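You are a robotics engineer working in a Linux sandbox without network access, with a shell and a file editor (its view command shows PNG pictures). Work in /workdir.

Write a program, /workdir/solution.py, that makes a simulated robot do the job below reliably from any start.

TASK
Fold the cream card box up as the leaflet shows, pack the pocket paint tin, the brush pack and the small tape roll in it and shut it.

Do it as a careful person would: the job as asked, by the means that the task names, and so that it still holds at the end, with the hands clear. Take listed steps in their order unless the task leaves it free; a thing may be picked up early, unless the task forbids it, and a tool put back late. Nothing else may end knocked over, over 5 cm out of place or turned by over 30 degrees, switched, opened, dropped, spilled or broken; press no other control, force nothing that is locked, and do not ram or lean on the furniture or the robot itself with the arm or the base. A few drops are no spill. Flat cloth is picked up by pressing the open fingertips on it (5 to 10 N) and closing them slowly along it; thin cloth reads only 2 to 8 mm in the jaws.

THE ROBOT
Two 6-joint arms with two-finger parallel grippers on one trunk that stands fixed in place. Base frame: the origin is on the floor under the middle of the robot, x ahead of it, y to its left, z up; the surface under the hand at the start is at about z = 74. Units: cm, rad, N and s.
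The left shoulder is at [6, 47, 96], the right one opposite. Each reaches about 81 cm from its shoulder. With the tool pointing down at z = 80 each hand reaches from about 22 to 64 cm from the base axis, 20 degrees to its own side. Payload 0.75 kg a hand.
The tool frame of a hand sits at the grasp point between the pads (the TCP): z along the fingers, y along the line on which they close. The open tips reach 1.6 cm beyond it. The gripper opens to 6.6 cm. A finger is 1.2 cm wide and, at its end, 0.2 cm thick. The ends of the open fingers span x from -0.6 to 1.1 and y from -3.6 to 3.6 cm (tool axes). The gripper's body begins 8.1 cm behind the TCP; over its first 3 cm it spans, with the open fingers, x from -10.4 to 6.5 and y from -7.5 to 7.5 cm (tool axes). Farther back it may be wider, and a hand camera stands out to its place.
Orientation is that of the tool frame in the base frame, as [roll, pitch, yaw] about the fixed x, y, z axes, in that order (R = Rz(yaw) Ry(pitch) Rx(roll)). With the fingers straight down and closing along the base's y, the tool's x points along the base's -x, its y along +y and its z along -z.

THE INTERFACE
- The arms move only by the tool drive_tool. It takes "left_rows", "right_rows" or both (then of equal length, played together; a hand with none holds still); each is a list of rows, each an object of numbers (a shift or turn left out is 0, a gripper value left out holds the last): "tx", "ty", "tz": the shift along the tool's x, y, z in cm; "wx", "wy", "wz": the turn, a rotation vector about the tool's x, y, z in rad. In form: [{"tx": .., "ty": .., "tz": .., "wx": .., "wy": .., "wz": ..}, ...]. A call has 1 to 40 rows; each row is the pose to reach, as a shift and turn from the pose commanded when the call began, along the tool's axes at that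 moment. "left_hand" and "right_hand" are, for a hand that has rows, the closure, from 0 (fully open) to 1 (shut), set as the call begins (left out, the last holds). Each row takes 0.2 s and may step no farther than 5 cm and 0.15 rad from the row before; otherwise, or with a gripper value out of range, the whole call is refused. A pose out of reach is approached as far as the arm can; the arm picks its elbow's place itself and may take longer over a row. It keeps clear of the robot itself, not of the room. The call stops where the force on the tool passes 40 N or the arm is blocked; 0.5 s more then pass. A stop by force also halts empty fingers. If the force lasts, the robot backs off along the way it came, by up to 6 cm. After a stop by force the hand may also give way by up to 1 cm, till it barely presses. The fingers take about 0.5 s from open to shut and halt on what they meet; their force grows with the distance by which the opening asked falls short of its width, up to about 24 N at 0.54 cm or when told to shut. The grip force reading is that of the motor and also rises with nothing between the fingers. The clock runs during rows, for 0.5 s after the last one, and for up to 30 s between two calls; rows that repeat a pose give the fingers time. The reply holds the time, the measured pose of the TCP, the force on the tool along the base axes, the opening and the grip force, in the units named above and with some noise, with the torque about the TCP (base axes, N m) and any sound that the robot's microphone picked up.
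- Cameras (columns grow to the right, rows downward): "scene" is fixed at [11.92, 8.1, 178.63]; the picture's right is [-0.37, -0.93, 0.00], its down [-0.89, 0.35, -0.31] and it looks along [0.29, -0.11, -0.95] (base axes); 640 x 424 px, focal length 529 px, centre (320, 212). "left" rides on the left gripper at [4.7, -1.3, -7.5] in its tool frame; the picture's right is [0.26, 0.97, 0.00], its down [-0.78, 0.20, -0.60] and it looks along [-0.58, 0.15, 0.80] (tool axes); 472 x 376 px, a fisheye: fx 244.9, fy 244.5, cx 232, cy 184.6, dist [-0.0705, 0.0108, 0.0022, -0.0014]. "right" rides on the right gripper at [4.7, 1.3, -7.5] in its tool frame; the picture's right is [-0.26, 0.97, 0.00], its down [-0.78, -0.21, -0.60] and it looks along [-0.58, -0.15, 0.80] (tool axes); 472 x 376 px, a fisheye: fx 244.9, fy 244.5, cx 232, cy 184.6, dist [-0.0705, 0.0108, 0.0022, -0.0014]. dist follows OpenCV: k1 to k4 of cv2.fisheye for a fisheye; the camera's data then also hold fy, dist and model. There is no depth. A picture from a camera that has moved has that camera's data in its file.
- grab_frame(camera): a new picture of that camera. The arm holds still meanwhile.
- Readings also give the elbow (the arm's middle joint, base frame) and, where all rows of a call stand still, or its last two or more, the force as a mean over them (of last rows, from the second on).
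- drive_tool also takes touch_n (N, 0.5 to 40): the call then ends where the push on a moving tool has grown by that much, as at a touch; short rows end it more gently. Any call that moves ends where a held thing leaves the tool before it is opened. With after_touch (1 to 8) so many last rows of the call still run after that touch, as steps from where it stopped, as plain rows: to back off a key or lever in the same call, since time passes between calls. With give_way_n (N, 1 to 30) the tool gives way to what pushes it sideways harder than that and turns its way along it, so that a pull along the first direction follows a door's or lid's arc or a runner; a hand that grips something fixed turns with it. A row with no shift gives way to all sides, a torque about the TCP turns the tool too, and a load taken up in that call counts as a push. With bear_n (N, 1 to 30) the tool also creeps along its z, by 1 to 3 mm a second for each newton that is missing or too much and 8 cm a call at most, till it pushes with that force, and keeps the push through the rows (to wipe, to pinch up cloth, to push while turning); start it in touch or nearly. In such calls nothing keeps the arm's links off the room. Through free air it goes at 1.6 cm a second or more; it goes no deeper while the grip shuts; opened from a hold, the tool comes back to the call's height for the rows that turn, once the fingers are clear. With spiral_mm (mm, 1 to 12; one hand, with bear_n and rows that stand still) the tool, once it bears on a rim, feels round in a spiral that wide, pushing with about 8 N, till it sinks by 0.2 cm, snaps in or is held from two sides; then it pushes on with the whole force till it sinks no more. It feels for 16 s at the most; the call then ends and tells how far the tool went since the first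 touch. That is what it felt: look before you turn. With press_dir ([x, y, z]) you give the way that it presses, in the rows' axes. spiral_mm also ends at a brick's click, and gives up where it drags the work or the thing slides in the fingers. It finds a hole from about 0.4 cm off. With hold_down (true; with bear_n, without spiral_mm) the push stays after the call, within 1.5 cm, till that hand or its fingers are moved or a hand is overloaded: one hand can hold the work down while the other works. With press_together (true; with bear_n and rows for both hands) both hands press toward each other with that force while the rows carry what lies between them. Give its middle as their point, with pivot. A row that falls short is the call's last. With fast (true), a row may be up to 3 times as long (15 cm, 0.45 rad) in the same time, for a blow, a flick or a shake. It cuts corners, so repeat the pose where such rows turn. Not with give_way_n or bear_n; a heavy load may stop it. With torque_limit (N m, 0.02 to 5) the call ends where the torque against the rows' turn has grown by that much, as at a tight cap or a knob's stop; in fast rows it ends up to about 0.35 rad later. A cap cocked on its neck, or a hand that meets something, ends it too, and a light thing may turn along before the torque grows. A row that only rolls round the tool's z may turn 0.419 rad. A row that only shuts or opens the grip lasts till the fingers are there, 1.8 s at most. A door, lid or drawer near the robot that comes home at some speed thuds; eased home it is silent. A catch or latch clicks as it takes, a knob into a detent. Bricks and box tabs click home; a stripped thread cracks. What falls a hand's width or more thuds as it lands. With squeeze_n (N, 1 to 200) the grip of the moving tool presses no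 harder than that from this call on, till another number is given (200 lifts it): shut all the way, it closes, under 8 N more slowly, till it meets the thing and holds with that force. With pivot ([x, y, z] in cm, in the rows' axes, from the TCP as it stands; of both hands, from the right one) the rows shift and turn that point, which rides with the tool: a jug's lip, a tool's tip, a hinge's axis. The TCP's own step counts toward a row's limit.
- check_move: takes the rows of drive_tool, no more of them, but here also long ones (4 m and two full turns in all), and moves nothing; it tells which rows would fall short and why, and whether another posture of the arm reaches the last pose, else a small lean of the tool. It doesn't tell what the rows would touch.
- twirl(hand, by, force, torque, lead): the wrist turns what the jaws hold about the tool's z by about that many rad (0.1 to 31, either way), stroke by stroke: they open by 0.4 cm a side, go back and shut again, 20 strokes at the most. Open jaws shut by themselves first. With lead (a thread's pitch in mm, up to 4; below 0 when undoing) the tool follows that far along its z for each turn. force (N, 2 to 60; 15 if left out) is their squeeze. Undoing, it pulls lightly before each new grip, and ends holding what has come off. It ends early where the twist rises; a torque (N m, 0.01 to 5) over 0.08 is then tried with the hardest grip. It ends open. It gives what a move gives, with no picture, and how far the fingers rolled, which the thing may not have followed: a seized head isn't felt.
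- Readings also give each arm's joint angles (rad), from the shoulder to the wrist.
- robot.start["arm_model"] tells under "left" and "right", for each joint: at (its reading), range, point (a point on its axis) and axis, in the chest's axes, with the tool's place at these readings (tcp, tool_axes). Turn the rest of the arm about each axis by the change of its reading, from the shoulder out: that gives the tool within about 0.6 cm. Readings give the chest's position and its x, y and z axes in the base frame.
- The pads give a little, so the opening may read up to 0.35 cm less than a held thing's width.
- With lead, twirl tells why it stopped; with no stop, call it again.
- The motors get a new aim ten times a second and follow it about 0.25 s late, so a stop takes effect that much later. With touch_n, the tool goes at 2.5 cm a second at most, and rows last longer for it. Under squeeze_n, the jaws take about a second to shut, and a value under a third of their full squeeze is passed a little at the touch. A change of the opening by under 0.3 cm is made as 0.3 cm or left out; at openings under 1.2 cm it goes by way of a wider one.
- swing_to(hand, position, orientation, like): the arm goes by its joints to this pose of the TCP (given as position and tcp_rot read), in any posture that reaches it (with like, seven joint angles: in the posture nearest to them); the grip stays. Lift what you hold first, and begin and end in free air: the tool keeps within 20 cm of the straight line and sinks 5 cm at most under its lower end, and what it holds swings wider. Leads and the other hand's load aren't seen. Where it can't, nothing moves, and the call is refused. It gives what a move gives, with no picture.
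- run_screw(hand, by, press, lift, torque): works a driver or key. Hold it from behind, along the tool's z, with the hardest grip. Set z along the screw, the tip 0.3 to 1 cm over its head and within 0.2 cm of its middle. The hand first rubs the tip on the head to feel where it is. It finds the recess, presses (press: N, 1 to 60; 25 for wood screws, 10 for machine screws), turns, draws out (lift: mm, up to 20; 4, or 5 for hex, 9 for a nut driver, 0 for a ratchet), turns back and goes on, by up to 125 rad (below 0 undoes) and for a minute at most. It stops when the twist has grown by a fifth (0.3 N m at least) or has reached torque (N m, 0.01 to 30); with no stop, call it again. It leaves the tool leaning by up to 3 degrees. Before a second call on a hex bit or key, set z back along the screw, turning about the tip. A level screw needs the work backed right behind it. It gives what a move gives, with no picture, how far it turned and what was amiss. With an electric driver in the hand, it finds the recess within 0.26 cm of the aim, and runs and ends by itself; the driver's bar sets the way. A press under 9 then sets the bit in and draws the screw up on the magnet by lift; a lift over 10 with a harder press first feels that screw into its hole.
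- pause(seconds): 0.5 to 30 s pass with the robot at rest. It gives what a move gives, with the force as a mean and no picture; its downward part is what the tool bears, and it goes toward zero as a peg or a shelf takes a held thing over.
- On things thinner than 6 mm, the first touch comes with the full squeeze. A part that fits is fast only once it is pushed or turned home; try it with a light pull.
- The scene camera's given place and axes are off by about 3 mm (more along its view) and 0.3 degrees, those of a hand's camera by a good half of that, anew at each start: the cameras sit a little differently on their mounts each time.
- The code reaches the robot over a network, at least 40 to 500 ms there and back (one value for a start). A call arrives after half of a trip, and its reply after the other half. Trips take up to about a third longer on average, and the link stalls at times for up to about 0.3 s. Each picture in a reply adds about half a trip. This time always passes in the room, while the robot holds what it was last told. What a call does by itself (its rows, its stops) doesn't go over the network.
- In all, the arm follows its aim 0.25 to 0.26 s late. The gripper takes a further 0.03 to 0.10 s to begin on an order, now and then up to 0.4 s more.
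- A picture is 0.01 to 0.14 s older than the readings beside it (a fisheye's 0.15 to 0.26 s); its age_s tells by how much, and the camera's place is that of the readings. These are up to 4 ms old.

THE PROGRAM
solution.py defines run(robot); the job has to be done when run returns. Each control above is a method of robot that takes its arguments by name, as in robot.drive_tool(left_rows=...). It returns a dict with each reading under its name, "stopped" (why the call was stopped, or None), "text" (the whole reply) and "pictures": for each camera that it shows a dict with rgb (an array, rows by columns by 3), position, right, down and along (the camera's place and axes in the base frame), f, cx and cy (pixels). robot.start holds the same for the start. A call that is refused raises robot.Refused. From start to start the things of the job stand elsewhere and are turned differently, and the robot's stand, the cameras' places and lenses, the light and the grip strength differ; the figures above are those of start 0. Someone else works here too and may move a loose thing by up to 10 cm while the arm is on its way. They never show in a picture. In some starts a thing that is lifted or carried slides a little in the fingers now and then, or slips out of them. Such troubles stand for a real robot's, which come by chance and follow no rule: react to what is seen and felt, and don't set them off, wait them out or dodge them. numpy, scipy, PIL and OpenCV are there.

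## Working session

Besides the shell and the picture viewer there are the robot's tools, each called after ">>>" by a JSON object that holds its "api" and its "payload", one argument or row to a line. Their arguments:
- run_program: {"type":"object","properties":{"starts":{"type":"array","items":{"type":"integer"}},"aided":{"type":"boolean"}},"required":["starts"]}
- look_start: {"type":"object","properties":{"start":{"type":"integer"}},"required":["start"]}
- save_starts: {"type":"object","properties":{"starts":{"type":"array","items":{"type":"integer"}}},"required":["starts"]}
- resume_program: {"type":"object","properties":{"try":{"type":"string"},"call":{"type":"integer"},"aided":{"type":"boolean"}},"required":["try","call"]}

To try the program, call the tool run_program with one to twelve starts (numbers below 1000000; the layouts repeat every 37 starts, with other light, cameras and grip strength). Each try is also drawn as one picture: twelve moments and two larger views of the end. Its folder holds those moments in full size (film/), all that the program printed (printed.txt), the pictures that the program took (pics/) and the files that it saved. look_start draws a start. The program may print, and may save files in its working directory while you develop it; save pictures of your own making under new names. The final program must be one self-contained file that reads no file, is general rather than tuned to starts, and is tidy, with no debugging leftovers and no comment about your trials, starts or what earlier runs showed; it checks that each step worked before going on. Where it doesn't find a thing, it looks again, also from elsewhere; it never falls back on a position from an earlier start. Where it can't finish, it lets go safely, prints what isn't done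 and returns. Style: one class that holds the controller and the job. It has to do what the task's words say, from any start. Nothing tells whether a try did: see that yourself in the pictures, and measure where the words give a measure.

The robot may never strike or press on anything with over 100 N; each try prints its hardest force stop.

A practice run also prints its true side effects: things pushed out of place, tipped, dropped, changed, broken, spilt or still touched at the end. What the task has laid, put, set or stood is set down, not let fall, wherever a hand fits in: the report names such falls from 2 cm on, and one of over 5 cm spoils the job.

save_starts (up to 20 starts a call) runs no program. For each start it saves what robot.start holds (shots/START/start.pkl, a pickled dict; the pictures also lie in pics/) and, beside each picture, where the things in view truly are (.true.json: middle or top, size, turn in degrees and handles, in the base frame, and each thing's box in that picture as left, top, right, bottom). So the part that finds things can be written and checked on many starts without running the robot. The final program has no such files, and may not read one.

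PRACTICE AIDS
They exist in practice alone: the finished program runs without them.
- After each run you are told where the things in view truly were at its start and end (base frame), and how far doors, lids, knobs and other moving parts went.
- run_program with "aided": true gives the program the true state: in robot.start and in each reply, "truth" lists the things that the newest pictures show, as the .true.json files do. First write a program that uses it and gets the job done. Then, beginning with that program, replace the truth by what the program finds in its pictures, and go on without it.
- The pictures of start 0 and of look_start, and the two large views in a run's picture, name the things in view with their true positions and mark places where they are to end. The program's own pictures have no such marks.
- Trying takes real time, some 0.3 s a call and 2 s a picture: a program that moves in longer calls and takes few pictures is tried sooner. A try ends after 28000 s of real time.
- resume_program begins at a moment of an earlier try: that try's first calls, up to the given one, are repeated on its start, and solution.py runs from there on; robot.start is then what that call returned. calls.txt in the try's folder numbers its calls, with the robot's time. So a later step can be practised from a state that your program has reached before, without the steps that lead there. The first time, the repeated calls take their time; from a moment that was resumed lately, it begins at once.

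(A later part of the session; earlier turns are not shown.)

```bash
cd /workdir/dev; cat p4.py
```

```text
    # ---- moving things about
    def slide(self, h, path, force=10):
        """Drag what the fingertip presses on through the points of path."""
        R, z = self.goal[h][1], self.goal[h][0][2]
        way = unit((path[0] - self.goal[h][0]) * vec(1, 1, 0))
        self.shift(h, way * .1, push=(way * .35 - W) * force, rows=2)
        self.move(h, [(vec(*p[:2], z), R) for p in path], step=.7, ease=2, push=(way * .35 - W) * force)
        self.shift(h, 0, push=-force * W, rows=2)

    def presser(self, hands, spots, path, avoid=None):
        """Hand, point and attitude for pressing on one of spots (cost, u, v) and following path(point)."""
        ways = []
        for h in hands:
            options = [(extra + c, [(p, R)], (h, p, R)) for extra, u, v in spots for p in [self.at(u, v, .3)] if min(p[0], path(p)[-1][0]) > self.near + 2
                       for c, R in self.attitudes(h, p)]
            ways += [(cost + 20 * max(0, 1 - self.margin(h, [(x, R) for x in path(p)], 0, avoid)), (h, p, R))
                     for cost, _, (_, p, R) in self.ranked(h, options, 0, keep=40, avoid=avoid, panels=self.standing())]
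        self.note('presser', round(min(w[0] for w in ways)))
        return min(ways, key=lambda w: w[0])[1]

    def turn_box(self):
        """Pin one end of the box with the right hand and swing the other round with the left."""
        yaw = np.degrees(self.x[PLACE][2])
        pins = [(0, 0, -15.5), (4, 0, -10.6)] if self.angle['front'] + abs(self.angle['inner']) < 8 else [(0, 0, -3), (2, 0, 0)]
        _, pin, R = self.presser(['right'], pins, lambda p: [p])
        def path(p): return [pin + turn(W, -a) @ (p - pin) for a in np.linspace(0, yaw * 1.05 + 2.5 * np.sign(yaw), 6)[1:]]
        spots = [(0, u, 10.6) for u in (-11, 11) if self.angle['far'] + self.angle['near'] < 5] + [(3, u, 25) for u in (-6, 0, 6)] + [(10, 0, 10.6)] * (pins[0][2] < -10)
        _, p, S = self.presser(['left'], spots, path, self.balls('right', pin, R, 0))
        self.hold('right', pin, R, 4); self.hold('left', p, S, 11)
        self.slide('left', path(self.goal['left'][0]), 11)
        self.let_go('left'); self.let_go('right')

    def drag_box(self, to):
        flat = [(0, 0, 10.6), (3, 0, 16), (0, 0, -3), (0, 0, 2)] + [(1, 0, -10.6)] * bool(self.angle['front'] < 5)
        h, p, R = self.presser(HANDS, flat, lambda p: [p + to - self.O])
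        self.park(HANDS[h == 'left']); self.hold(h, p, R, 8)
        self.slide(h, [self.goal[h][0] + to - self.O], 8)
        self.x[PLACE][:2] = to[:2]
        self.let_go(h)

    def lead_box(self, to):
        """Take the finished tray by its double wall, which also sets it square."""
        h = 'right'
        def ends(R):
            p, back = self.at(0, -7.8, 3.1), self.B.T
            return [(p, R), (to + back @ (p - self.O), back @ R)]
        R = self.best(h, [(c, ends(R), R) for c, R in self.squared(self.B[:, 1])], 4)
        self.travel(h, ends(R)[0][0] - 7 * R[:, 2], R, grip=4, squeeze_n=200)
        self.look(h)
        start, end = ends(R)
        self.move(h, [start], step=1.5, ease=2)
        self.grip(h, 0, rows=8, squeeze_n=16)
        if not .5 < self.gap(h) < 1.4: raise InterruptedError('the double wall is not in the fingers')
        self.move(h, [end], step=.8, swing=.02, ease=2, push=-1.5 * W)
        self.grip(h, 4, squeeze_n=200)
        self.shift(h, -6 * end[1][:, 2], step=1.5)
        self.x[PLACE] = *to[:2], 0

    def place_box(self, x, y, slack=1.1):
        """Bring the box to a place on the table, square to its edges."""
        self.place = x, y; to = vec(x, y, self.table)
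        def askew(): return abs(np.degrees(self.x[PLACE][2])) > (6 if self.angle['far'] < 5 else 9) * slack**.5
        for _ in range(8):
            if not askew() and np.linalg.norm(to - self.O) < slack: return
            self.step('moving the box into reach', lambda: self.lead_box(to) if self.firm else self.turn_box() if askew() else self.drag_box(to))
        if np.linalg.norm(to - self.O) > 3: raise RuntimeError('moving the box into reach')

    def relocate(self, work, gap, cost):
        """If there is a free place where the work on the box is much better within reach, bring the box there and begin the step anew."""
        room = self.room_map([footprint(n, p) for n, p in self.items.items() if n not in self.packed])
        Rs, ts = self.frames(); rim = (np.einsum('nij,nj->ni', Rs[EDGES[0]], EDGES[1]) + ts[EDGES[0]])[:, :2]
        best = cost - 16, None
        for x, y in itertools.product(np.arange(max(self.near + 7.5, 34), self.far - 15, 2), np.arange(max(self.right + 5.5, -17) if self.packed else max(self.right + 10, -8), self.right + 43, 2)):
            d = vec(x, y, self.table) - self.O; far = np.linalg.norm(d)
            if far < 1.5 or far > 13 or min(room(rim + d[:2] * t).min() for t in (.3, .6, 1)) < min(1.2, room(rim).min() - .1): continue
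            for h in work:
                options = [(c + far, [(p + d, *rest) for p, *rest in poses], None) for c, poses, _ in work[h] if c + far < best[0]
                           and all(p[2] > self.table + 1.2 or p[0] + d[0] - 3.3 * abs(R[0, 1]) > self.near + 1 for p, R, *_ in poses)]
                best = min([best] + [(c, (x, y)) for c, *_ in self.ranked(h, options, gap)], key=lambda b: b[0])
        self.note('relocate', round(cost), best)
        if best[1]:
            self.place_box(*best[1])
            raise InterruptedError('the box has been brought into reach')

    def box_track(self, places):
        """The outlines that the box's panels cover as it is turned square and dragged through places."""
        pin = self.at(0, -15.5); yaw = np.degrees(self.x[PLACE][2])
        poses = [(pin + turn(W, -a) @ (self.O - pin), yaw - a) for a in np.linspace(0, yaw, 4)]
        for x, y in places: poses += [(p, 0) for p in np.linspace(poses[-1][0], vec(x, y, 0), 8)]
        shapes = [(np.column_stack([p[3], np.zeros(len(p[3]))]) @ R.T + t) for n, p in PANELS.items() for R, t in [self.placed(n)]]
        return [(shape @ turn(W, a).T + p)[:, :2] for p, a in poses for shape in shapes]

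    def room_map(self, outlines):
        """A function that tells how far points on the table lie from the outlines."""
        image = np.ones((400, 400), np.uint8)
        for outline in outlines: cv2.fillPoly(image, [np.int32((outline + [0, 55]) * 4 * 16)], 0, shift=4)
        distance = cv2.distanceTransform(image, cv2.DIST_L2, 5) / 4
        return lambda points: self.sample(distance, (points + [0, 55]) * 4)

    def parking(self, name, items, room, reach, spacing):
        """The nearest pose for a thing, lying along x, that room finds clear and that keeps its distance from the other things."""
        places = np.dstack(np.meshgrid(np.arange(self.near, self.far, .5), np.arange(self.right, self.right + 22, .5))).reshape(-1, 2)
        half = SIZES[name][:2] / 2
        shape = places[:, None] + np.dstack(np.meshgrid(np.linspace(-1, 1, 7), np.linspace(-1, 1, 3))).reshape(-1, 2) * half
        others = self.room_map([footprint(n, p) for n, p in items.items() if n != name])
        fingers = places[:, None] + [[0, half[1] + 1], [0, -half[1] - 1]]
        good = ((room(shape).min(1) > 0) & (others(shape).min(1) > spacing) & (others(fingers).min(1) > 1.8) & (places - half > [self.near + .6, self.right + .6]).all(1)
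                & (np.linalg.norm(places - self.arm['right']['point'][1][:2], axis=1) < reach))
        if good.any(): return vec(*min(places[good], key=lambda p: np.linalg.norm(p - items[name][:2]) - min(p[1] - half[1] - self.right, 2)), 0)

    def plan_room(self, xs):
        """Choose where the box is folded, and the new places of the things that lie in the way."""
        plans = []
        for y in np.arange(min(3, self.right + 37.5), 18):
            pry = [footprint('tape roll', vec(xs[-1], y - 19.5, 0))]
            distance = self.room_map(self.box_track([(x, y) for x in xs]) + pry)
            for order in itertools.permutations(self.items):
                items, moves = dict(self.items), []
                for name in order:
                    outline = footprint(name, items[name])
                    if distance(np.linspace(outline, np.roll(outline, 1, 0), 6)).min() > 1.3: continue
                    items[name] = self.parking(name, items, lambda p: distance(p) - 1.9, 61, 1.3)
                    if items[name] is None: break
                    moves.append((name, items[name]))
                else: plans.append((y * 1.5 + max(y - 7, 0) * 3 + sum(4 + np.linalg.norm((p - self.items[n])[:2]) * .2 for n, p in moves), y, moves))
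            if plans and y > min(p[1] for p in plans) + 4: break
        if not plans: raise RuntimeError('there is no room to fold the box')
        return min(plans, key=lambda p: p[0])[1:]

    def look_down(self, x, y, height):
        R = upright(V); self.travel('right', self.reachable('right', vec(x, y, self.table + height), R), R, grip=6.6); self.wait(.5)
        return self.view('right')

    def find(self, name):
        """Look for a thing, first where it was seen last and then from other places."""
        posts = [(self.near + dx, self.right + dy, 16) for dx, dy in ((6, 9), (22, 8), (34, 4), (12, 22), (26, 20))]
        for i, post in enumerate([None] + posts):
            if post is None and name not in self.items:
                pose = self.spot(self.overview(), name)
                if pose is None: continue
                self.items[name] = pose
            x, y, z = post or (*self.items[name][:2] - [7, 0], 12)
            view = self.look_down(max(x, 22), y, z)
            poses = {n: self.spot(view, n) for n in SIZES}
            self.items.update({n: p for n, p in poses.items() if p is not None})
            if poses[name] is not None: return
        raise RuntimeError(f'the {name} is not to be seen')

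    def grasps(self, name, to, rise):
        """(cost, poses, tag) of the ways to take a thing and bring it to a pose."""
        pose, round_ = self.items[name], name == 'tape roll'
        for spin, tip, cant in itertools.product(range(0, 360, 30) if round_ else (0, 180), (0, 12, -12, 23, -23, 33, -33), (0, 6, -6)):
            G = turn(W, spin) @ lean(U, tip) @ lean(V, cant) @ upright(V)
            for change in range(-120, 121, 30) if round_ else (to[2] - pose[2] + 90) % 180 - 90 + vec(0, 180, -180):
                def poses(G=G, change=change):
                    return [(vec(*(pose + (to - pose) * t)[:2], self.table + .5 + .5 * abs(G[2, 0]) + z), turn(W, pose[2] + change * t) @ G)
                            for t, z in ((0, 0), (0, rise), (.33, rise), (.67, rise), (1, rise), (1, .3 * (rise > 4)))]
                yield abs(tip) * .4 + abs(cant) * 1.5 + abs(change) * .02, poses, (G, change)

    def fetch(self, name):
        """Slide a thing that can't be taken where it lies to a better place."""
        h, p = 'right', vec(*self.items[name][:2], self.table + SIZES[name][2])
        room = self.room_map(self.box_track([])[:len(PANELS)] + [footprint(n, x) for n, x in self.items.items() if n != name])
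        outline = footprint(name, self.items[name]); outline = np.linspace(outline, np.roll(outline, 1, 0), 5).reshape(-1, 2)
        def merit(d):
            clear = [room(outline + d[:2] * t).min() for t in np.linspace(0, 1, 8)]
            if min(clear) < min(clear[0], 1) - .1 or (outline + d[:2] < [self.near + .6, self.right + .6]).any(): return -np.inf
            return min(clear[-1], 3.5) * 3 - max(np.linalg.norm((p + d - self.arm[h]['point'][1])[:2]), 55) - np.linalg.norm(d) * .1
        d = max((heading(a) * r for a in range(0, 360, 15) for r in range(2, 17)), key=merit)
        if np.isinf(merit(d)): raise RuntimeError(f'the {name} is hemmed in')
        R = self.best(h, [(c, [(p, R), (p + d, R)], R) for c, R in self.attitudes(h, p)], 0, panels=self.standing())
        self.travel(h, p - 7 * R[:, 2], R, grip=6.6)
        p = vec(*self.confirm(name)[:2], p[2])
        self.grip(h, 0, rows=1, squeeze_n=200)
        self.press(h, p, 7); self.slide(h, [p + d], 7); self.let_go(h)

    def confirm(self, name):
        self.wait(.5)
        pose, known = self.spot(self.view('right'), name), self.items[name]
        if pose is None: raise InterruptedError(f'the {name} is not under the hand')
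        pose[2] = known[2] + (pose[2] - known[2] + 90) % 180 - 90
        self.items[name] = pose
        if np.linalg.norm((pose - known) * [1, 1, .1]) > 1.5: raise InterruptedError(f'the {name} has moved')
        return pose

    def carry(self, name, to, rise, then=np.zeros(3)):
        """Take a thing, lift it by rise, lower it at to, slide it on by then and let it go."""
        h, width = 'right', SIZES[name][1]
        opening = min(width + 1.9, 6.6)
        cost, poses, (G, change) = self.ranked(h, self.grasps(name, to, rise), width + .8, enough=.6, panels=self.standing(), items=set(self.items) - {name})[0]
        self.note('grasp', name, round(cost), np.round(G[:, 2], 2), round(change))
        if cost > 45: return self.fetch(name)
        (p, R), known = poses[0], self.items[name]
        self.travel(h, p - 7.5 * R[:, 2], R, grip=6.6, squeeze_n=200)
        pose = self.confirm(name)
        p, R = vec(*pose[:2], p[2]), turn(W, pose[2] - known[2]) @ R
        self.move(h, [(p - 3 * R[:, 2], R), (p, R)], step=.9, ease=2, grip=opening)
        self.grip(h, 0, rows=10, squeeze_n=8)
        if abs(self.gap(h) - width + .15) > .6: raise InterruptedError(f'the {name} is not in the fingers')
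        self.load = name
        self.shift(h, rise * W, step=1.5)
        self.move(h, poses[2:5], step=2., ease=2)
        if self.gap(h) < width - .8: raise InterruptedError(f'the {name} has slipped')
        self.go(h, poses[5][0] + W * .5, step=1., ease=2)
        if then.any(): self.shift(h, then, step=.6, ease=2)
        self.shift(h, -.6 * W, step=.25, push=-1. * W)
        self.load = None
        self.grip(h, min(width + .7, 6.6), squeeze_n=200)
        self.shift(h, -8 * self.goal[h][1][:, 2], step=1.5)
        self.items[name] = vec(*(to + then)[:2], to[2])

    def make_room(self, xs):
        """Put aside what lies in the box's way; gives the y at which it is to be folded."""
        for _ in range(9):
            y, moves = self.plan_room(xs)
            self.note('room', y, moves)
            if not moves: return y
            try: self.carry(*moves[0], 2.4)
            except InterruptedError as why: self.back_off(why)
            self.find(moves[0][0])
        raise RuntimeError('making room for the box')

    def lies_packed(self, name):
        x, y, yaw = self.items[name]; u, v = ((footprint(name, self.items[name]) - self.O[:2]) @ self.B[:2, :2]).T
        return np.abs(u).max() < 7.2 and v.min() > -6.9 and v.max() < 7.4

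    def pack(self, name):
        def put():
            u, v, yaw = BERTHS[name]; short = 2 * (name == 'brush pack')
            self.carry(name, vec(*self.at(u, v - short)[:2], yaw + np.degrees(self.x[PLACE][2])), 6, self.B[:, 1] * short)
        self.find(name)
        self.attempt(f'packing the {name}', lambda: self.lies_packed(name), put, 6, lambda: (self.survey(), self.find(name)))
        self.packed.append(name)
```

```bash
cd /workdir/dev; cat p5.py
```

```text
    # ---- folding
    def hinge(self, name, along):
        """A point on a flat-lying panel's hinge, and the panel's outward direction, in the base frame."""
        _, (u, v), out, _ = PANELS[name]
        return self.at(*(vec(u, along, .15) if out[0] else vec(along, v, .15))), self.B @ out

    @staticmethod
    def pad(p, R, out, gap, finger=1):
        """The pose that puts the end of the outer (1) or inner (-1) finger at p."""
        return p - R[:, 1] * np.sign(R[:, 1] @ out) * finger * gap / 2, R

    def pad_now(self, h, out, finger=1):
        p, R = self.tip(h)
        return p + R[:, 1] * np.sign(R[:, 1] @ out) * finger * self.gap(h) / 2

    @staticmethod
    def arc(pivot, out, radius, deg, off=0.):
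        return pivot + (radius * cosd(deg) + off * sind(deg)) * out + (radius * sind(deg) - off * cosd(deg)) * W

    def pry(self, h, name, along, width, R, force=14):
        """Press a fingertip against the flat panel's edge, so that it drags the edge up along its arc."""
        pivot, out = self.hinge(name, along)
        edge = pivot + out * width; edge[2] = self.table
        self.go(h, *self.pad(edge + out * .8 + W * 1.5, R, out, 6.6), step=1.5, ease=2)
        self.go(h, *self.pad(edge + out * .7 + W * (.5 * abs(R[2, 0]) + .1), R, out, 6.6), step=.4, push=-5 * W)
        edge[2] = self.pad_now(h, out)[2]
        self.go(h, *self.pad(edge + out * .1, R, out, 6.6), step=.3, push=-4 * W - 5 * out)
        self.shift(h, 0, push=-force * out - 3 * W, rows=5)
        pivot = self.pad_now(h, out) - out * width
        self.goal[h] = self.tip(h)[0], R
        for marks, push in (((4, 10, 16, 21), force), ((27, 33), force - 3), ((40, 48), force - 7)):
            self.move(h, [self.pad(self.arc(pivot, out, width, a), R, out, 6.6) for a in marks], step=.3, push=-push * out)
            self.wait(2.5)
            if (self.goal[h][0] - self.tip(h)[0]) @ out > 1.8: break
        self.goal[h], self.push[h] = (self.tip(h)[0], R), np.zeros(3)
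        self.move(h, [self.pad(pivot + out * a + W * z, R, out, 6.6) for a, z in ((width, 3), (width + 1, 3))], step=.8)

    def pry_options(self, name, width, alongs, sweep, hands=HANDS, aside=4.):
        """The ways to pry a panel up at one place on its edge and then, nearer the hand's own side, lead the pad through sweep."""
        work = {h: [] for h in hands}
        for h, along, sideways, flip in itertools.product(hands, alongs, (0, 10, 20, 30, 38, -10, -20, -30), (1, -1)):
            pivot, out = self.hinge(name, along)
            side = np.cross(W, out); side *= np.sign(side @ self.toward(h, pivot))
            R = lean(out, 7) @ lean(side, sideways) @ upright(out * flip)
            then = np.clip(along + aside * np.sign(side @ (self.hinge(name, along + 1)[0] - pivot)), min(alongs), max(alongs))
            poses = [(*self.pad(pivot + out * a + W * z, R, out, 6.6), 6.6) for a, z in ((width + .8, 0), (width * .6, width * .7), (-.5, 3))]
            poses += [(*self.pad(self.hinge(name, then)[0] + out * a + W * z, R, out, 3.3), 3.3) for a, z in [(width + .8, .4)] + sweep]
            work[h].append((abs(sideways - 10) * .7 + abs(along - np.mean(alongs)) * .5, poses, (along, then, R, sideways)))
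        return work

    def scoop(self, h, pivot, out, width, R):
        """Get behind a panel that has been pried up, and carry its edge along on the pad."""
        self.move(h, [self.pad(pivot + out * (width + 1) + W * z, R, out, 3.3) for z in (6, .7)], step=1.5, grip=3.3)
        self.move(h, [self.pad(self.arc(pivot, out, width, a) - out * .2 - W * z, R, out, 3.3) for a, z in ((20, 1.1), (35, 1.4), (50, 1.5), (65, 1.5))], step=.6, push=-2 * out)

    def start_fold(self, name, width, alongs, sweep, holds, **options):
        """Hold the card, and get the other hand's finger behind a panel; gives both hands, the hinge and the finger's attitude."""
        h, (along, then, R, *info), other, hold = self.team(self.pry_options(name, width, alongs, sweep, **options), 6.6, lambda tag: holds(tag[0]))
        self.note(name, along, then, info)
        self.park(h); self.hold(other, *hold)
        self.shift(other, 0, push=-20 * W + 6 * self.hinge(name, along)[1])
        for force in (14, 14, 17, 17, 0):
            pivot, out = self.hinge(name, along)
            self.travel(h, *self.pad(pivot + out * (width + 2) + 7 * W, R, out, 6.6), grip=6.6, height=7, squeeze_n=200)
            self.look(h, name)
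            if self.angle[name] + sum(self.angle[n] for n in ('rim', 'front') if name == 'inner') > 12: break
            if not force: raise InterruptedError(f'the {name} panel stays flat')
            self.pry(h, name, along, width, R, force)
        pivot, out = self.hinge(name, then)
        self.scoop(h, pivot, out, width, R)
        return h, other, pivot, out, R

    def fold(self, name, width, to, alongs, holds, force=3):
        """Raise a flat panel and bend it far enough over for it to stay standing."""
        r = width - 1.1
        h, other, pivot, out, R = self.start_fold(name, width, alongs, [(0, r), (r * cosd(to), r * sind(to))], holds)
        corner, aim, bent = .55 * abs(R[2, 0]) * W, min(to, 144), 0
        def reach(r, a, off=0): return self.pad(self.arc(pivot, out, r, a, off) + corner * np.clip((a - 85) / 40, 0, 1), R, out, 3.3)
        self.move(h, [reach(r, a, .2) for a in np.linspace(85, aim, 5)], step=.8, push=-3 * W * (to > 120))
        for _ in range(10):
            self.wait(2)
            d = self.pad_now(h, out) - corner - pivot; before, bent = bent, np.degrees(np.arctan2(d[2], d @ out)) % 360 + 4
            self.note('bent', round(bent))
            if bent > to - 2: break
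            aim = min(max(aim + 7 * (bent < before + 3), min(bent + 12, to + 4)), bent + 30)
            self.move(h, [reach(r, aim, .2)], step=.4, rows=2, push=-force * W * (to > 120))
        self.wait(2)
        self.move(h, [reach(r + .2, a, .4) for a in np.linspace(to - 20, to * .6 - 28, 4)], step=1.5)
        self.park(h); self.let_go(other)

    def wall_point(self, u, front, rim, roll, r, off=0.):
        """A point on the inner wall's outer face, when it is rolled over by roll, of which the rim's crease takes its part."""
        M, t = self.placed('inner', dict(self.angle, front=front, rim=rim, inner=roll - rim))
        return self.at(*(M @ vec(u, -13.76 - r, -.1 - off) + t))

    def raise_front(self):
        """Break the inner wall's crease while the table still backs the rim, then stand the front wall up."""
        sweep = [(0, 1.5), (-4, 5.5), (-8.5, 6)]
        h, other, _, out, R = self.start_fold('inner', 4.64, (-2, 0, 2), sweep, self.base_spots, hands=('right',), aside=0)
        u = (self.B.T @ (self.goal[h][0] - self.O))[0]
        def lead(*marks, **options): self.move(h, [self.pad(self.wall_point(u, front, 11, roll, r), R, out, 3.3) for front, roll, r in marks], **options)
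        lead((3, 76, 3.1), (2, 92, 2.9), (2, 108, 2.7), step=.6, push=-2 * W - 2 * out)
        self.wait(2)
        lead((15, 96, 2.7), (30, 90, 2.8), (45, 86, 2.9), (60, 83, 3), (75, 82, 3), (89, 82, 3), step=.8)
        self.wait(4)
        lead((84, 55, 3.2), (60, 45, 3.2), (40, 40, 3.2), step=1.5)
        self.shift(h, 3 * W + out * 2)
        self.park(h); self.let_go(other)

    @staticmethod
    def base_spots(_): return [(c, 0, v) for c, v in ((0, 3.5), (1, 1.5), (2, 5.5), (2, -.5))]

    def comb(self, h, u, R):
        """Roll the inner wall down with one open finger; the other, once it is below the rim, keeps the front wall upright."""
        out, angle = -self.B[:, 1], self.angle
        first = angle['rim'] + angle['inner']
        def stroke(front, roll, tilt, off=0.):
            roll = max(roll, first); r = np.interp(roll, (100, 140), (2.7, 3.4))
            p = self.wall_point(u, front, max(angle['rim'], np.interp(roll, (45, 110, 168), (10, 30, 50))), roll, r, off)
            clear = np.interp(p[2] - self.table - 4 * sind(tilt), (3.6, 4.4), (.15, .9))
            gap = 5.2 if front < 90 else np.clip((self.at(u, -8.3 - clear) - p) @ out / cosd(tilt), 1.5, 5.2)
            return self.pad(p, lean(out, tilt) @ R, out, gap, -1), gap, (out * (12 * -sind(front + roll) + 4 * cosd(front + roll)) + W * (12 * cosd(front + roll) + 4 * sind(front + roll))) / r
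        self.move(h, [stroke(angle['front'], 0, 14, off)[0] for off in (2.5, 1)], grip=5.2, step=1.5)
        self.move(h, [stroke(*mark, 14)[0] for mark in ((angle['front'], 0), (angle['front'] + 15, first + 15), (80, first + 20), (87, min(first + 25, 125)))], step=.8)
        for roll, tilt in ((97, 14), (110, 14), (122, 12), (134, 9), (145, 6), (156, 3), (168, 0)):
            pose, gap, push = stroke(90, roll, tilt)
            if roll > min(first + 25, 125): self.move(h, [pose], grip=gap, rows=5, step=.5, push=push)

    def roll_in(self, h='right', other='left'):
        """Comb the inner wall down, pinch the double wall, and press its ridge till the tabs click."""
        along, out = self.B[:, 0], -self.B[:, 1]
        def pinch(u, R): return self.at(u, -7.75, 1.3), R
        combs = [(c * .5 + abs(u), [(self.at(u, -15, 7), lean(out, 14) @ R, 5.2), (self.at(u, -6.5, 5), lean(out, 14) @ R, 5.2), (*pinch(u, R), 1.5)], (u, R))
                 for u in (0, -1.5, 1.5, -3, 3) for c, R in self.squared(out, (0, 8, 16, 24))]
        presses = [(a * .1 + b * .5 + abs(abs(w) - 6), [(p, S), (p - 5 * S[:, 2], S)], (w, S))
                   for w in (-7, -5.5, 5.5, 7) for a in (10, 20, 30, 40) for b in (0, 10, 20, 30) for flip in (1, -1)
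                   for p, S in [(self.at(w, -7.55, 5.3), lean(along * np.sign(w), a) @ lean(-out, b) @ upright(along * flip))]]
        work = [(cost + c * .6, poses, (*tag, *press)) for cost, poses, tag in self.ranked(h, combs, 5.2, keep=24)
                for c, _, press in self.ranked(other, presses, 0, enough=2, avoid=self.balls(h, *pinch(*tag), 1.5), panels=['near', 'far'])]
        _, (u, R, w, S), _, hold = self.team({h: work}, 5.2, self.base_spots)
        self.note('ridge', u, w, np.round(self.B.T @ S[:, 2], 2), np.round(self.B.T @ R[:, 2], 2))
        self.park(h); self.hold(other, *hold)
        self.travel(h, *self.pad(self.at(u, -16, 11), lean(out, 14) @ R, out, 5.2, -1), grip=6.6, squeeze_n=200)
        self.look(h, 'front', 'inner')
        self.heard = ''
        self.comb(h, u, R)
        self.go(h, *pinch(u, R), step=.4)
        self.grip(h, 0, rows=8, squeeze_n=200)
        self.note('pinch', self.gap(h))
        if not .5 < self.gap(h) < 2.2: raise InterruptedError('the double wall is not in the fingers')
        def clasp(squeeze): self.grip(h, self.gap(h) + .45, squeeze_n=200); self.grip(h, 0, rows=8, squeeze_n=squeeze)
        clasp(4)
        self.let_go(other)
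        ridge = self.at(w, (self.B.T @ (self.pad_now(h, out) - self.O))[1] + .75, 5.2)
        self.travel(other, ridge + 3 * W, S, grip=0); self.go(other, ridge + 1.3 * W, step=.6)
        ridge += out * ((ridge - self.tip(other)[0]) @ out) * .7
        def slipped(): return self.tip(other)[0][2] < ridge[2] - .9
        for force, squeeze in ((9, 0), (17, 0), (22, 0), (20, 12), (6, 0), (6, 4), (18, 0), (25, 0), (24, 200), (24, 4)):
            if squeeze: clasp(squeeze)
            self.go(other, ridge, push=-force * (W + .1 * out), rows=5); self.wait(1.5)
            if 'click' in self.heard or slipped(): break
        if not slipped():
            self.grip(h, self.gap(h) + .5, rows=6, squeeze_n=200)
            self.go(other, ridge - .1 * W, push=-20 * W, rows=5); self.wait(2)
        self.go(other, ridge + 3 * W - 2 * out, step=.6)
        self.grip(h, 6.6, rows=6, squeeze_n=200)
        self.shift(h, 7 * W)

    def press_rim(self, h, force):
        """Lay the back of the shut fingers on the front wall's rim."""
        out = self.B[:, 1]
        def rest(): return self.at(0, -6.9, 4.75)
        S = self.best(h, [(c, [(rest(), lean(out, -40) @ R)], lean(out, -40) @ R) for c, R in self.squared(out)], 0)
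        self.hover(h, rest(), S)
        self.go(h, rest() + 2 * W); self.go(h, rest() + .5 * W, step=.6); self.go(h, rest(), step=.3, push=-force * W); self.wait(2)

    def wait(self, seconds): self.call('pause', seconds=seconds)

    def fold_side(self, name, to):
        s = PANELS[name][2][0]
        self.fold(name, 4.95, to, (-5.5, -3, 0, 3, 5.5), lambda v: [(c, -s * u, v) for c, u in ((0, 3), (1, 5), (0, 1), (1, -1))], 8)

    def right_side(self, name):
        """Push a side upright again; the crease's friction keeps it there."""
        s = PANELS[name][2][0]
        def touch(a, v, R):
            M, t = self.placed(name, dict(self.angle, **{name: a}))
            return self.at(*(M @ vec(s * 13.6, v, -.7) + t)) + 1.4 * R[:, 2], R
        first = self.angle[name] - 18
        work = {h: [(c, [touch(a, v, R) for a in (first, 95)], (v, R)) for v in (-4, 0, 4) for c, R in self.attitudes(h, self.at(s * 9, v), (0, 12, 24, 32))] for h in HANDS}
        h, (v, R), other, hold = self.team(work, 0, self.any_spots)
        self.park(h); self.hold(other, *hold, force=15)
        self.travel(h, *touch(first, v, R), grip=0)
        self.move(h, [touch(95, v, R)], step=.4, push=-2 * s * self.B[:, 0])
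        self.wait(2)
        self.move(h, [touch(70, v, R)], step=.5)
        self.park(h); self.let_go(other)

    def any_spots(self, _):
        return [(0, u, v) for u in (-4, 0, 4) for v in (-4, 0, 4)] + [(14, 0, 10.5), (25, 0, 16)] + [(14, 0, -10.5), (25, 0, -16)] * bool(self.angle['front'] < 5)

    def straddle_ear(self, name, a, tilt, flip, clear=0.):
        """The pose in which one open finger touches the ear's outer face, turned by a, and the other the side's inner face."""
        side, (_, v), out, _ = PANELS[name]
        angles = dict(self.angle, **{side: 83, name: a})
        (M, t), (N, n) = self.placed(name, angles), self.placed(side, angles)
        inward, along = self.B @ N[:, 2] * vec(1, 1, 0), -self.B @ out
        p, roll = self.at(*(M @ vec(PANELS[side][2][0] * 11, v + out[1] * 3.8, -.8) + t)), 0
        p[2] = self.table + np.interp(a, (60, 120), (3, 1.3))
        def under_edge(X, R, t):
            local = ((X - self.O) @ self.B - t) @ R
            return local[np.abs(local[:, 0]) < max(13.6, np.abs(local[:, 0]).min() + .1)]
        for _ in range(7):
            y = along * cosd(roll) + inward * sind(roll)
            R = lean(np.cross(W, y) * -np.sign(np.cross(W, along)[0]), tilt) @ upright(unit(y) * flip)
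            pusher, prop = (under_edge(p + y * d + (RIDGES * [1, k * flip, 1]) @ R.T, *plane) for d, k, plane in ((0, -1, (M, t)), (6.6, 1, (N, n))))
            middle = under_edge(p[None], M, t)[0]
            move = self.B @ M @ vec(0, v + out[1] * 3.8 - middle[1], -clear - pusher[:, 2].max()) * vec(1, 1, 0)
            p = p + move
            roll = np.clip(roll + 9.5 * (.3 + clear + np.interp(a, (80, 130), (0, 1)) - prop[:, 2].min() - move @ inward), -70, 70)
        return p + y * 3.3, R

    def fold_ear(self, name, to):
        """The side would tip and wedge the ear against the card below it, so one finger props it while the other leads the ear round."""
        first = self.angle[name]
        def sweep(tag, angles): return [self.straddle_ear(name, a, *tag) for a in angles]
        options = [(tilt * .6, poses, (tilt, flip)) for tilt in (0, 10, 18, 25, 32) for flip in (1, -1) for poses in [sweep((tilt, flip), np.linspace(first, to, 5))]]
        h, tag, other, hold = self.team(dict.fromkeys(HANDS, options), 6.6, self.any_spots)
        self.note(name, tag)
        self.park(h); self.hold(other, *hold, force=15)
        p, R = self.straddle_ear(name, first, *tag, .9)
        self.travel(h, p - 4 * R[:, 2], R, grip=6.6, squeeze_n=200)
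        self.go(h, p, step=1., ease=1)
        self.move(h, sweep(tag, np.linspace(first, to, 16)), step=.8)
        self.wait(4)
        self.move(h, sweep(tag, np.linspace(to - 20, to * .62 - 30, 5)), step=1.5)
        self.park(h); self.let_go(other)

    def fold_wing(self, name, to):
        s = PANELS[name][2][0]
        self.fold(name, 4.13, to, (20, 22.3, 24.5), lambda v: [(abs(w - v) * 4 + c, -s * u, w) for w in (16, 18, 20, 22.3, 24.5) for c, u in ((0, 3), (0, 5), (1, 0))])

    def fold_flap(self, name, to):
        self.fold('flap', 4.18, to, (-4, 0, 4), lambda u: [(c + abs(w - u) * 2, w, v) for c, v in ((0, 23), (2, 21), (5, 19)) for w in (-4, -2, 0, 2, 4)])

    def lid_point(self, back, lid, r, inside=0.):
        M, t = self.placed('lid', dict(self.angle, back=back, lid=lid))
        return self.at(*(M @ vec(0, 13.06 + r, inside) + t))

    def best(self, h, options, gap, **room):
        cost, _, tag = self.ranked(h, options, gap, **room)[0]
        self.note('best', h, round(cost))
        return tag

    def squared(self, out, sideways=(0, 10, 20, 30)):
        """(cost, R) of the ways the jaws may close along out."""
        side = np.cross(W, out)
        return [(abs(deg), lean(side, deg) @ upright(out * flip)) for flip in (1, -1) for deg in sorted({*sideways, *(-d for d in sideways)})]

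    def flap_point(self, back, lid, flap, r, inside=0.):
        M, t = self.placed('flap', dict(self.angle, back=back, lid=lid, flap=flap))
        return self.at(*(M @ vec(0, 28.4 + r, inside) + t))

    def lift_lid(self, h, to=52):
        out, flap = self.B[:, 1], self.angle['flap']
        def held(back, R):
            lid, bend = min(back / 4, 9), flap + 6 - back * .35
            return self.flap_point(back, lid, bend, 2.2, .15), lean(out, 90 - back - lid - bend) @ R
        R = self.best(h, [(c, [held(0, R), held(to, R)], R) for c, R in self.squared(out, (0,))], 3)
        p, S = held(0, R)
        self.travel(h, p - 4 * S[:, 2], S, grip=3)
        self.go(h, p, step=1.5, ease=2)
        self.grip(h, 0, rows=8, squeeze_n=9)
        self.move(h, [held(a, R) for a in np.linspace(0, to, 7)[1:]], step=1.2, push=2 * W)
        self.wait(4)
        self.move(h, [held(a, R) for a in (38, 24)], step=1.5)
        self.grip(h, 4, squeeze_n=200)
        self.shift(h, -6 * self.goal[h][1][:, 2])

    def raise_lid(self, h, other):
        """Stand the back wall up and tip the lid forward; one finger ends on the lid, the other behind the wall."""
        out = self.B[:, 1]
        def behind(back, lid, r):
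            slope = max(back + lid, 78)
            p = self.lid_point(back, lid, 15.3) - (out * cosd(slope) + W * sind(slope)) * (15.3 - r) + out * .2
            return p + W * max(0, self.table + .6 - p[2])
        self.park(h); self.press_rim(other, 14)
        if self.angle['back'] < 12: self.lift_lid(h)
        R = self.best(h, [(c, [(p, lean(out, 42) @ R) for p in (self.at(0, 30, 1.5), behind(88, 12, 12), self.at(0, 6, 6.5))], lean(out, 42) @ R) for c, R in self.squared(out, (0,))], 0)
        def lead(gap, *marks, **options):
            for m in marks: self.move(h, [self.pad(behind(*m), R, out, gap, -1)], grip=gap, **options)
        back, lid = self.angle['back'], self.angle['lid']
        if back < 35:
            self.travel(h, self.at(0, 33, 3), R, grip=0); self.go(h, self.at(0, 31, .8))
            lead(0, (10, 0, 12), (24, 0, 11), (36, 7, 11), (50, 10, 11), (64, 12, 11.5), (78, 12, 12.3), (88, 12, 8), step=1.2)
            lead(1.5, (88, 12, 8), rows=2); lead(4, (88, 12, 8), rows=2); lead(6.6, (88, 12, 8), (90, 20, 6.5), (90, 35, 6), step=1.2)
        else:
            self.travel(h, *self.pad(behind(back, lid, 7) + 3 * out, R, out, 6.6, -1), grip=6.6)
            lead(6.6, (back, lid, 7), (70, lid, 6.5), (86, lid, 6), step=.8)
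        lid = np.clip(lid + 8, 55, 66)
        lead(6.6, (90, lid, 5.1 / sind(lid)), step=.4, push=-2 * out - 2 * W)
        self.shift(h, 0, push=-1.5 * W, rows=2)
        self.let_go(other); self.shift(other, -5 * out + W)
        self.x[FOLDS][[HINGES.index('back'), HINGES.index('lid')]] = np.radians([89, lid])

    def tuck(self, h, other):
        """Take the corner between lid and flap in the jaws, bend the flap under, lower it into the box and press the lid home."""
        out = self.B[:, 1]
        def straddle(lid, flap, r, R):
            a, b = self.lid_point(89, lid, 12.6), self.flap_point(89, lid, flap, r)
            d = a - b
            return (a + b) / 2, lean(out, -np.degrees(np.arctan2(d[2], d @ out))) @ R, np.linalg.norm(d)
        R = self.best(h, [(c, [straddle(a, f, 3.3, R) for a, f in ((55, 50), (78, 108))], R) for c, R in self.squared(out, (0,))], 4)
        flap, lid = self.angle['flap'], self.angle['lid']
        p, S, gap = straddle(lid - 6, flap - 16, 3.6, R)
        self.travel(h, p - 4 * S[:, 2], S, grip=6.6, height=16, squeeze_n=200)
        self.look(h, 'back', 'lid', 'flap')
        flap, lid = self.angle['flap'], np.clip(self.angle['back'] + self.angle['lid'] - 86, 60, 70)
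        for mark in ((lid - 8, flap - 14, 3.6), (lid, flap - 14, 3.6), (lid + 2, flap, 3.6), (max(lid + 3, 67), 80, 3.5), (max(lid + 4, 69), 96, 3.3), (max(lid + 5, 71), 110, 3.2),
                     (75, 110, 3.1), (79.5, 108, 2.8)):
            p, S, gap = straddle(*mark, R)
            self.go(h, p, S, grip=gap, rows=5, step=.5, push=3 * out if mark[1] > 75 else None)
        top = self.lid_point(89, 80, 12.6)
        for deg, gap in ((30, gap), (15, 4.5), (10, 6.6)): self.move(h, [self.pad(top, lean(out, -deg) @ R, out, gap)], grip=gap, rows=4, step=.4)
        self.x[FOLDS][[HINGES.index(n) for n in ('back', 'lid', 'flap')]] = np.radians([89, 80, 92])
        self.look(h, 'flap')
        if self.angle['flap'] < 78: raise InterruptedError('the flap has not gone in')
        for a in (84, 88, 93): self.move(h, [self.pad(self.lid_point(89, a, 12.6), R, out, 6.6)], rows=4, step=.4, push=-(a - 82) * W)
        self.wait(2)
        self.shift(other, 3 * W + 5 * out)
        self.shift(h, 1.5 * W, step=.3); self.shift(h, 8 * W); self.wait(5)
```

```bash
cd /workdir/dev; cat p6.py; cat dv.py; cat t28.py t30.py; cat ../solution.py
```

```text
    # ---- the job
    def look(self, h, *names): self.view(h)

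    def overview(self):
        for h in sorted(HANDS, key=lambda h: self.goal[h][0][2], reverse=True): self.park(h)
        self.wait(.5)
        return self.view('scene')

    def vantage(self, names, hands=HANDS):
        """A picture from over the named panels."""
        target = np.mean([self.panel_block(n)[0] for n in names or ['base']], 0) * vec(1, 1, 0) + (self.table + 2) * W
        def options(h):
            return [(c + 8 * abs(R[:, 0] @ self.B[:, 1]), [(target + R @ (TIP - self.mount[h][0] - vec(-5.6, 0, 32)), R)], h) for c, R in self.attitudes(h, target, (0, 12, 24))]
        _, poses, h = min((self.ranked(h, options(h), 6.6)[0] for h in hands), key=lambda o: o[0])
        self.park(HANDS[h == 'left'])
        if h in self.astray: self.gauge(h)
        self.travel(h, *poses[0], grip=6.6, squeeze_n=200); self.wait(.5)
        self.watcher = h
        return self.view(h)

    def survey(self, *names): self.vantage(names)

    def back_off(self, why):
        """Set down what is held, open the jaws and draw both hands back, the one that holds the card down last."""
        self.note('BACK OFF', why)
        load, self.load = self.load, None
        self.mishaps += 1
        with suppress(InterruptedError):
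            if load and self.gap('right') > 1: self.go('right', vec(*self.goal['right'][0][:2], self.table + 1), step=.5, touch_n=12)
        for h in sorted(HANDS, key=self.gap, reverse=True):
            if self.goal[h][0][2] > self.table + 16: continue
            with suppress(InterruptedError): self.shift(h, .3 * W, grip=6.6 * (self.gap(h) > .15), rows=6, squeeze_n=200)
            with suppress(InterruptedError): self.shift(h, -3 * self.goal[h][1][:, 2] + 4 * W, step=1.)

    def step(self, what, act, check=None):
        self.note('==', what)
        try:
            act(); self.mishaps = 0
        except InterruptedError as why: self.back_off(why)
        for _ in range(3):
            try: return (check or self.survey)()
            except InterruptedError as why: self.back_off(why)
        raise RuntimeError(what)

    def attempt(self, what, done, act, tries=4, check=None):
        """Act and look until a step is done."""
        for _ in range(tries):
            if done(): return
            self.place_box(*self.place, 2.2)
            self.step(what, act, check)
        if not done(): raise RuntimeError(what)

    def crease(self, name, fold, over, least):
        """Bend a panel over by more each time, until it stays at the least angle."""
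        def act():
            nonlocal over
            if self.angle[name] > .6 * least: over = min(over + (least + 4 - self.angle[name]), 176)
            fold(name, over)
        self.attempt(f'folding the {name} panel', lambda: self.angle[name] > least, act, check=lambda: self.survey(name))

    def get_bearings(self):
        self.near, self.far, self.right = self.O[0] - 12, self.O[0] + 14, self.O[1] - 29
        views = [self.look_down(x, self.O[1] - dy, 18) for x, dy in ((40, 30), (24, 24))] + [self.overview(), *map(self.view, HANDS)]
        for _ in range(2): self.measure_table(views)
        for view in views[::-1]:
            poses = {n: self.spot(view, n) for n in SIZES}
            self.items.update({n: p for n, p in poses.items() if p is not None})
        for name in SIZES:
            if name not in self.items: self.find(name)
        self.out, self.home, self.low = max(self.near + 16.8, 40.3), max(self.near + 7.5, 36), max(self.near + 10, 38)

    def fold_walls(self):
        y = self.make_room((self.low, self.out, self.home))
        self.survey()
        for side, x in (('far', self.low), ('near', self.out)):
            self.place_box(x, y)
            self.crease(side, self.fold_side, 157, 88)

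    def fold_ears(self):
        y = self.O[1]
        self.place_box(self.home, y)
        for name in HINGES:
            if name.endswith(' ear'): self.crease(name, self.fold_ear, *((148, 66) if 'front' in name else (167, 88.5)))
        self.place_box(self.low, y)

    def fold_front(self):
        def rolled(): return self.angle['front'] > 82 and self.angle['rim'] + self.angle['inner'] > 168
        def act():
            if self.angle['front'] < 35: return self.raise_front()
            for side in ('near', 'far'):
                if self.angle[side] < 84 and righted.count(side) < 2:
                    righted.append(side)
                    return self.right_side(side)
            self.roll_in()
        righted = []
        self.attempt('folding the front wall', rolled, act, 10, lambda: self.survey('near', 'far', 'front', 'inner'))
        self.attempt('pressing the tabs home', lambda: 'click' in self.heard, lambda: self.press_rim('right', 20), 3)
        self.firm = True

    def pack_all(self):
        for name in SIZES: self.find(name)
        clear = [y + 11.8 for name, pose in self.items.items() for x, y in footprint(name, pose) if abs(x - self.low) < 13]
        self.place_box(self.low, min(max(self.right + 10.5, -7, *clear), self.O[1]))
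        for name in SIZES: self.pack(name)

    def fold_lid(self):
        y = max(self.right + 5.5, -17)
        for name, x in (('near wing', max(self.near + 15.6, 39.5)), ('far wing', self.home)):
            self.place_box(x, y)
            self.crease(name, self.fold_wing, 160, 87)
        self.crease('flap', self.fold_flap, 114, 52)
        self.place_box(self.low, max(self.right + 9.5, -7))

    def shut_lid(self):
        def act(): self.raise_lid('left', 'right'); self.tuck('right', 'left')
        self.attempt('shutting the lid', lambda: self.angle['back'] > 83 and self.angle['back'] + self.angle['lid'] > 175, act, 4, lambda: self.survey('back', 'lid'))
"""development wrapper: truth, log, resume"""
import os,pickle,json,glob
from job import *
import job
np.set_printoptions(precision=2,suppress=True,linewidth=220)
NAMES={'left side':'near','right side':'far','front wall':'front','wall top':'rim','inner wall':'inner','back wall':'back','lid':'lid','lid flap':'flap',
 'left front ear':'near front ear','left back ear':'near back ear','right front ear':'far front ear','right back ear':'far back ear','left lid wing':'near wing','right lid wing':'far wing'}
SH={'near':'N','far':'F','front':'fr','rim':'rim','inner':'in','back':'bk','lid':'lid','flap':'flap','near front ear':'nf','near back ear':'nb','far front ear':'ff','far back ear':'fb','near wing':'nw','far wing':'fw'}
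TN={'paint tin':'pocket paint tin','brush pack':'brush pack','tape roll':'small tape roll'}
ALL='begin get_bearings fold_walls fold_ears fold_front pack_all fold_lid shut_lid'
class Dev(Packer):
    digits=None
    def __init__(s,robot,resume=None):
        s.f=open('log.txt','w'); os.makedirs('st',exist_ok=True); s.quiet=False
        if resume:
            for run,call in resume:
                d='/workdir/runs/'+run
                if abs(pickle.load(open(f'{d}/st/{call}.pkl','rb'))['last']['t']-robot.start['t'])<3: break
            else: raise SystemExit('no state')
            resume=run,call; print(resume)
            s.__dict__.update(pickle.load(open(f'{d}/st/{resume[1]}.pkl','rb'))); s.robot=robot; s.last.update(robot.start)
            for k,v in dict(items={},packed=[],load=None,heard='',astray=set(),norm={},dice=np.random.default_rng(0),mishaps=0,firm=False,watcher=None).items(): s.__dict__.setdefault(k,v)
        else:
            s.n=0; s.true={}; s.shown={}; super().__init__(robot)
        s.tag=''; s.take()
    def note(s,*a): print('   ',*[x for x in a],file=s.f,flush=True)
    def take(s):
        for t in s.last.get('truth',[]):
            n=t['name'].replace('cream card box ',''); s.true[NAMES.get(n,n)]=t
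    def box(s):
        b=s.true['cream card box']; s.x[PLACE]=*b['centre'][:2],np.radians(b['yaw'])
        for i,n in enumerate(HINGES):
            if n in s.true: s.x[FOLDS.start+i]=np.radians(s.true[n]['now'])
    def state(s,full=False):
        if full: s.shown={}
        now={SH[n]:round(t['now'],s.digits) for n,t in s.true.items() if n in SH}
        b=s.true.get('cream card box')
        if b: now['B']=f"{b['centre'][0]},{b['centre'][1]},{b['centre'][2]-74.1:.1f}/{b['yaw']:.0f}/{b['tilt']}"
        out=' '.join(f'{k}={v}' for k,v in now.items() if s.shown.get(k,0)!=v); s.shown=now; return out
    def save(s):
        pickle.dump({k:v for k,v in s.__dict__.items() if k not in('robot','f','last')}|{'last':{k:v for k,v in s.last.items() if k!='pictures'}},open(f'st/{s.n}.pkl','wb'))
    def call(s,name,**a):
        r=super().call(name,**a); s.n+=1; s.take()
        m=f'#{s.n} {s.tag}'; s.tag=''
        for h in HANDS:
            if h+'_rows' in a:
                p,R=s.tip(h); B=s.B; O=s.O; f=lambda x:','.join('%.1f'%y for y in x)
                m+=f" {h[0]} {f(B.T@(p-O))} e{f(B.T@(p-s.goal[h][0]))} F{','.join('%.0f'%y for y in B.T@r[h+'_force'])} g{s.gap(h):.1f}"
        if name=='grab_frame':
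            c=r['pictures'][a['camera']]; m+=' pic '+a['camera']
            cv2.imwrite(f"p{s.n:03d}{a['camera'][0]}.png",c['rgb'][:,:,::-1] if a['camera']=='scene' else c['rgb'][::-1,::-1,::-1])
        extra=[l[:130] for l in r['text'].split('\n') if not l.startswith(('t:','stops so','left_','right_','chest','left joints','right joints','taken'))]
        st=s.state()
        if not s.quiet or st or extra: print(m,'|',st,*extra,file=s.f,flush=True)
        s.save(); return r
    def move(s,*a,**k):
        r=super().move(*a,**k); s.save(); return r
    def pic(s,cam): return s.call('grab_frame',camera=cam)['pictures'][cam]
    def wait(s,t): s.tag='wait'; s.call('pause',seconds=t)
    def look(s,h,*n):
        s.names=('look',)+n; s.wait(.5); s.view(h); O=s.O; s.box()
        if np.linalg.norm(O-s.O)>2.5: raise InterruptedError('the box has moved')
    def survey(s,*n):
        s.tag='SURVEY'; s.names=n; v=super().survey(*n); s.box(); s.note('STATE',s.state(True)); return v
    def spot(s,v,name):
        p=super().spot(v,name); t=s.true.get(TN[name])
        if p is not None and t: s.note('spot',name,v['name'],np.round(p,1),'err',np.round(p[:2]-t['centre'][:2],1),round((p[2]-t['yaw']+90)%180-90) if name[0]!='t' else '', 'tilt',t['tilt']) if np.hypot(*(p[:2]-t['centre'][:2]))>.3 or t['tilt']>2 else 0
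        return p
    def go_on(s,steps):
        try:
            for n in steps.split(): s.note('#####',n,s.n); s.save(); getattr(s,n)()
            print('DONE')
        except RuntimeError as e: print('FAILED',e); s.note('FAILED',e)
        print(s.state(True))
    def view(s,name,picture=None):
        v=super().view(name,picture)
        if picture is None: pickle.dump(({k:x for k,x in v.items() if k not in('shade','warmth','red','brown','gloom')}|{'names':s.__dict__.pop('names',None)},s.x,s.P,s.true),open(f'v{s.n:03d}{name[0]}.pkl','wb'))
        return v
    def begin(s):
        s.box(); s.quiet=True; s.park('left'); s.park('right'); s.view('scene'); s.doubt(PLACE,(.04,.04,.005))
        for h in HANDS: s.calibrate(h); s.note(np.degrees(s.x[JOINTS[h]]),s.x[SEAT[h]][:3],s.bias[h]*1e3)
        s.quiet=False; s.wait(.5)
from vs import *
def tagged(run):
    out=[]
    for cam in 'lrs':
        for p in paths(run,cam):
            out.append((int(os.path.basename(p)[1:-5]),p,pickle.load(open(p,'rb'))[0].get('names')))
    return sorted(out)
if __name__=='__main__':
    T=tagged(sys.argv[1]); V=[t for t in T if t[2] is not None and t[2][:1]!=('look',)]
    print([(n,p[-5],names) for n,p,names in V])
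    pick=[V[i] for i in map(int,sys.argv[3:])]
    sheet([crop(*loadv(p),1,sys.argv[2]=='m') for n,p,names in pick],3)
"""replay surveys: prior = truth at the last survey of this run (pose: truth+noise)"""
from t28 import *
import time
def freeze(c): c.doubt(slice(0,30),0)
def run_one(run,kind='survey',verbose=True):
    rng=np.random.default_rng(1); prev=None; out=[]
    for n,p,names in tagged(run):
        if names is None: continue
        look=names[:1]==('look',)
        if look!=(kind=='look'): continue
        c,v=loadv(p); true=c.x.copy(); freeze(c); names=[k for k in names if k!='look']
        if 'front' in names: names=[k for k in names if k!='inner']
        x0=pickle.load(open(p,'rb'))[1]
        for i,h in enumerate(HINGES):
            if set(names)&set(lineage(h)): c.x[FOLDS.start+i]=x0[FOLDS.start+i]
        sp=(.35,.35,.02) if look else (.9,.9,.05)
        c.x[PLACE]+=rng.normal(size=3)*sp
        notes=[]; c.note=lambda *a:notes.append(f'{a[2]}/{a[3]}'); t=time.time()
        ok=c.take_in(v,names,sp); d=c.x-true
        err={SH[h]:f'{np.degrees(true[FOLDS.start+i]):.0f}{np.degrees(d[FOLDS.start+i]):+.0f}' for i,h in enumerate(HINGES) if abs(np.degrees(d[FOLDS.start+i]))>3.5 or h in names}
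        line=f"{run[4:]} {n}{p[-5]} {'' if ok else 'NO '}{np.round(d[PLACE]*[1,1,57.3],2)} {' '.join(notes)} {' '.join(k+'='+e for k,e in err.items())} {time.time()-t:.1f}s"
        out.append((ok,d,line,c,v,names))
        if verbose: print(line)
    return out
if __name__=='__main__':
    for run in sys.argv[2:]: run_one(run,sys.argv[1])
import sys; sys.path.insert(0,'/workdir/dev')
from dv import *
def run(robot):
    c=Dev(robot); c.digits=0
    c.go_on(ALL)
```

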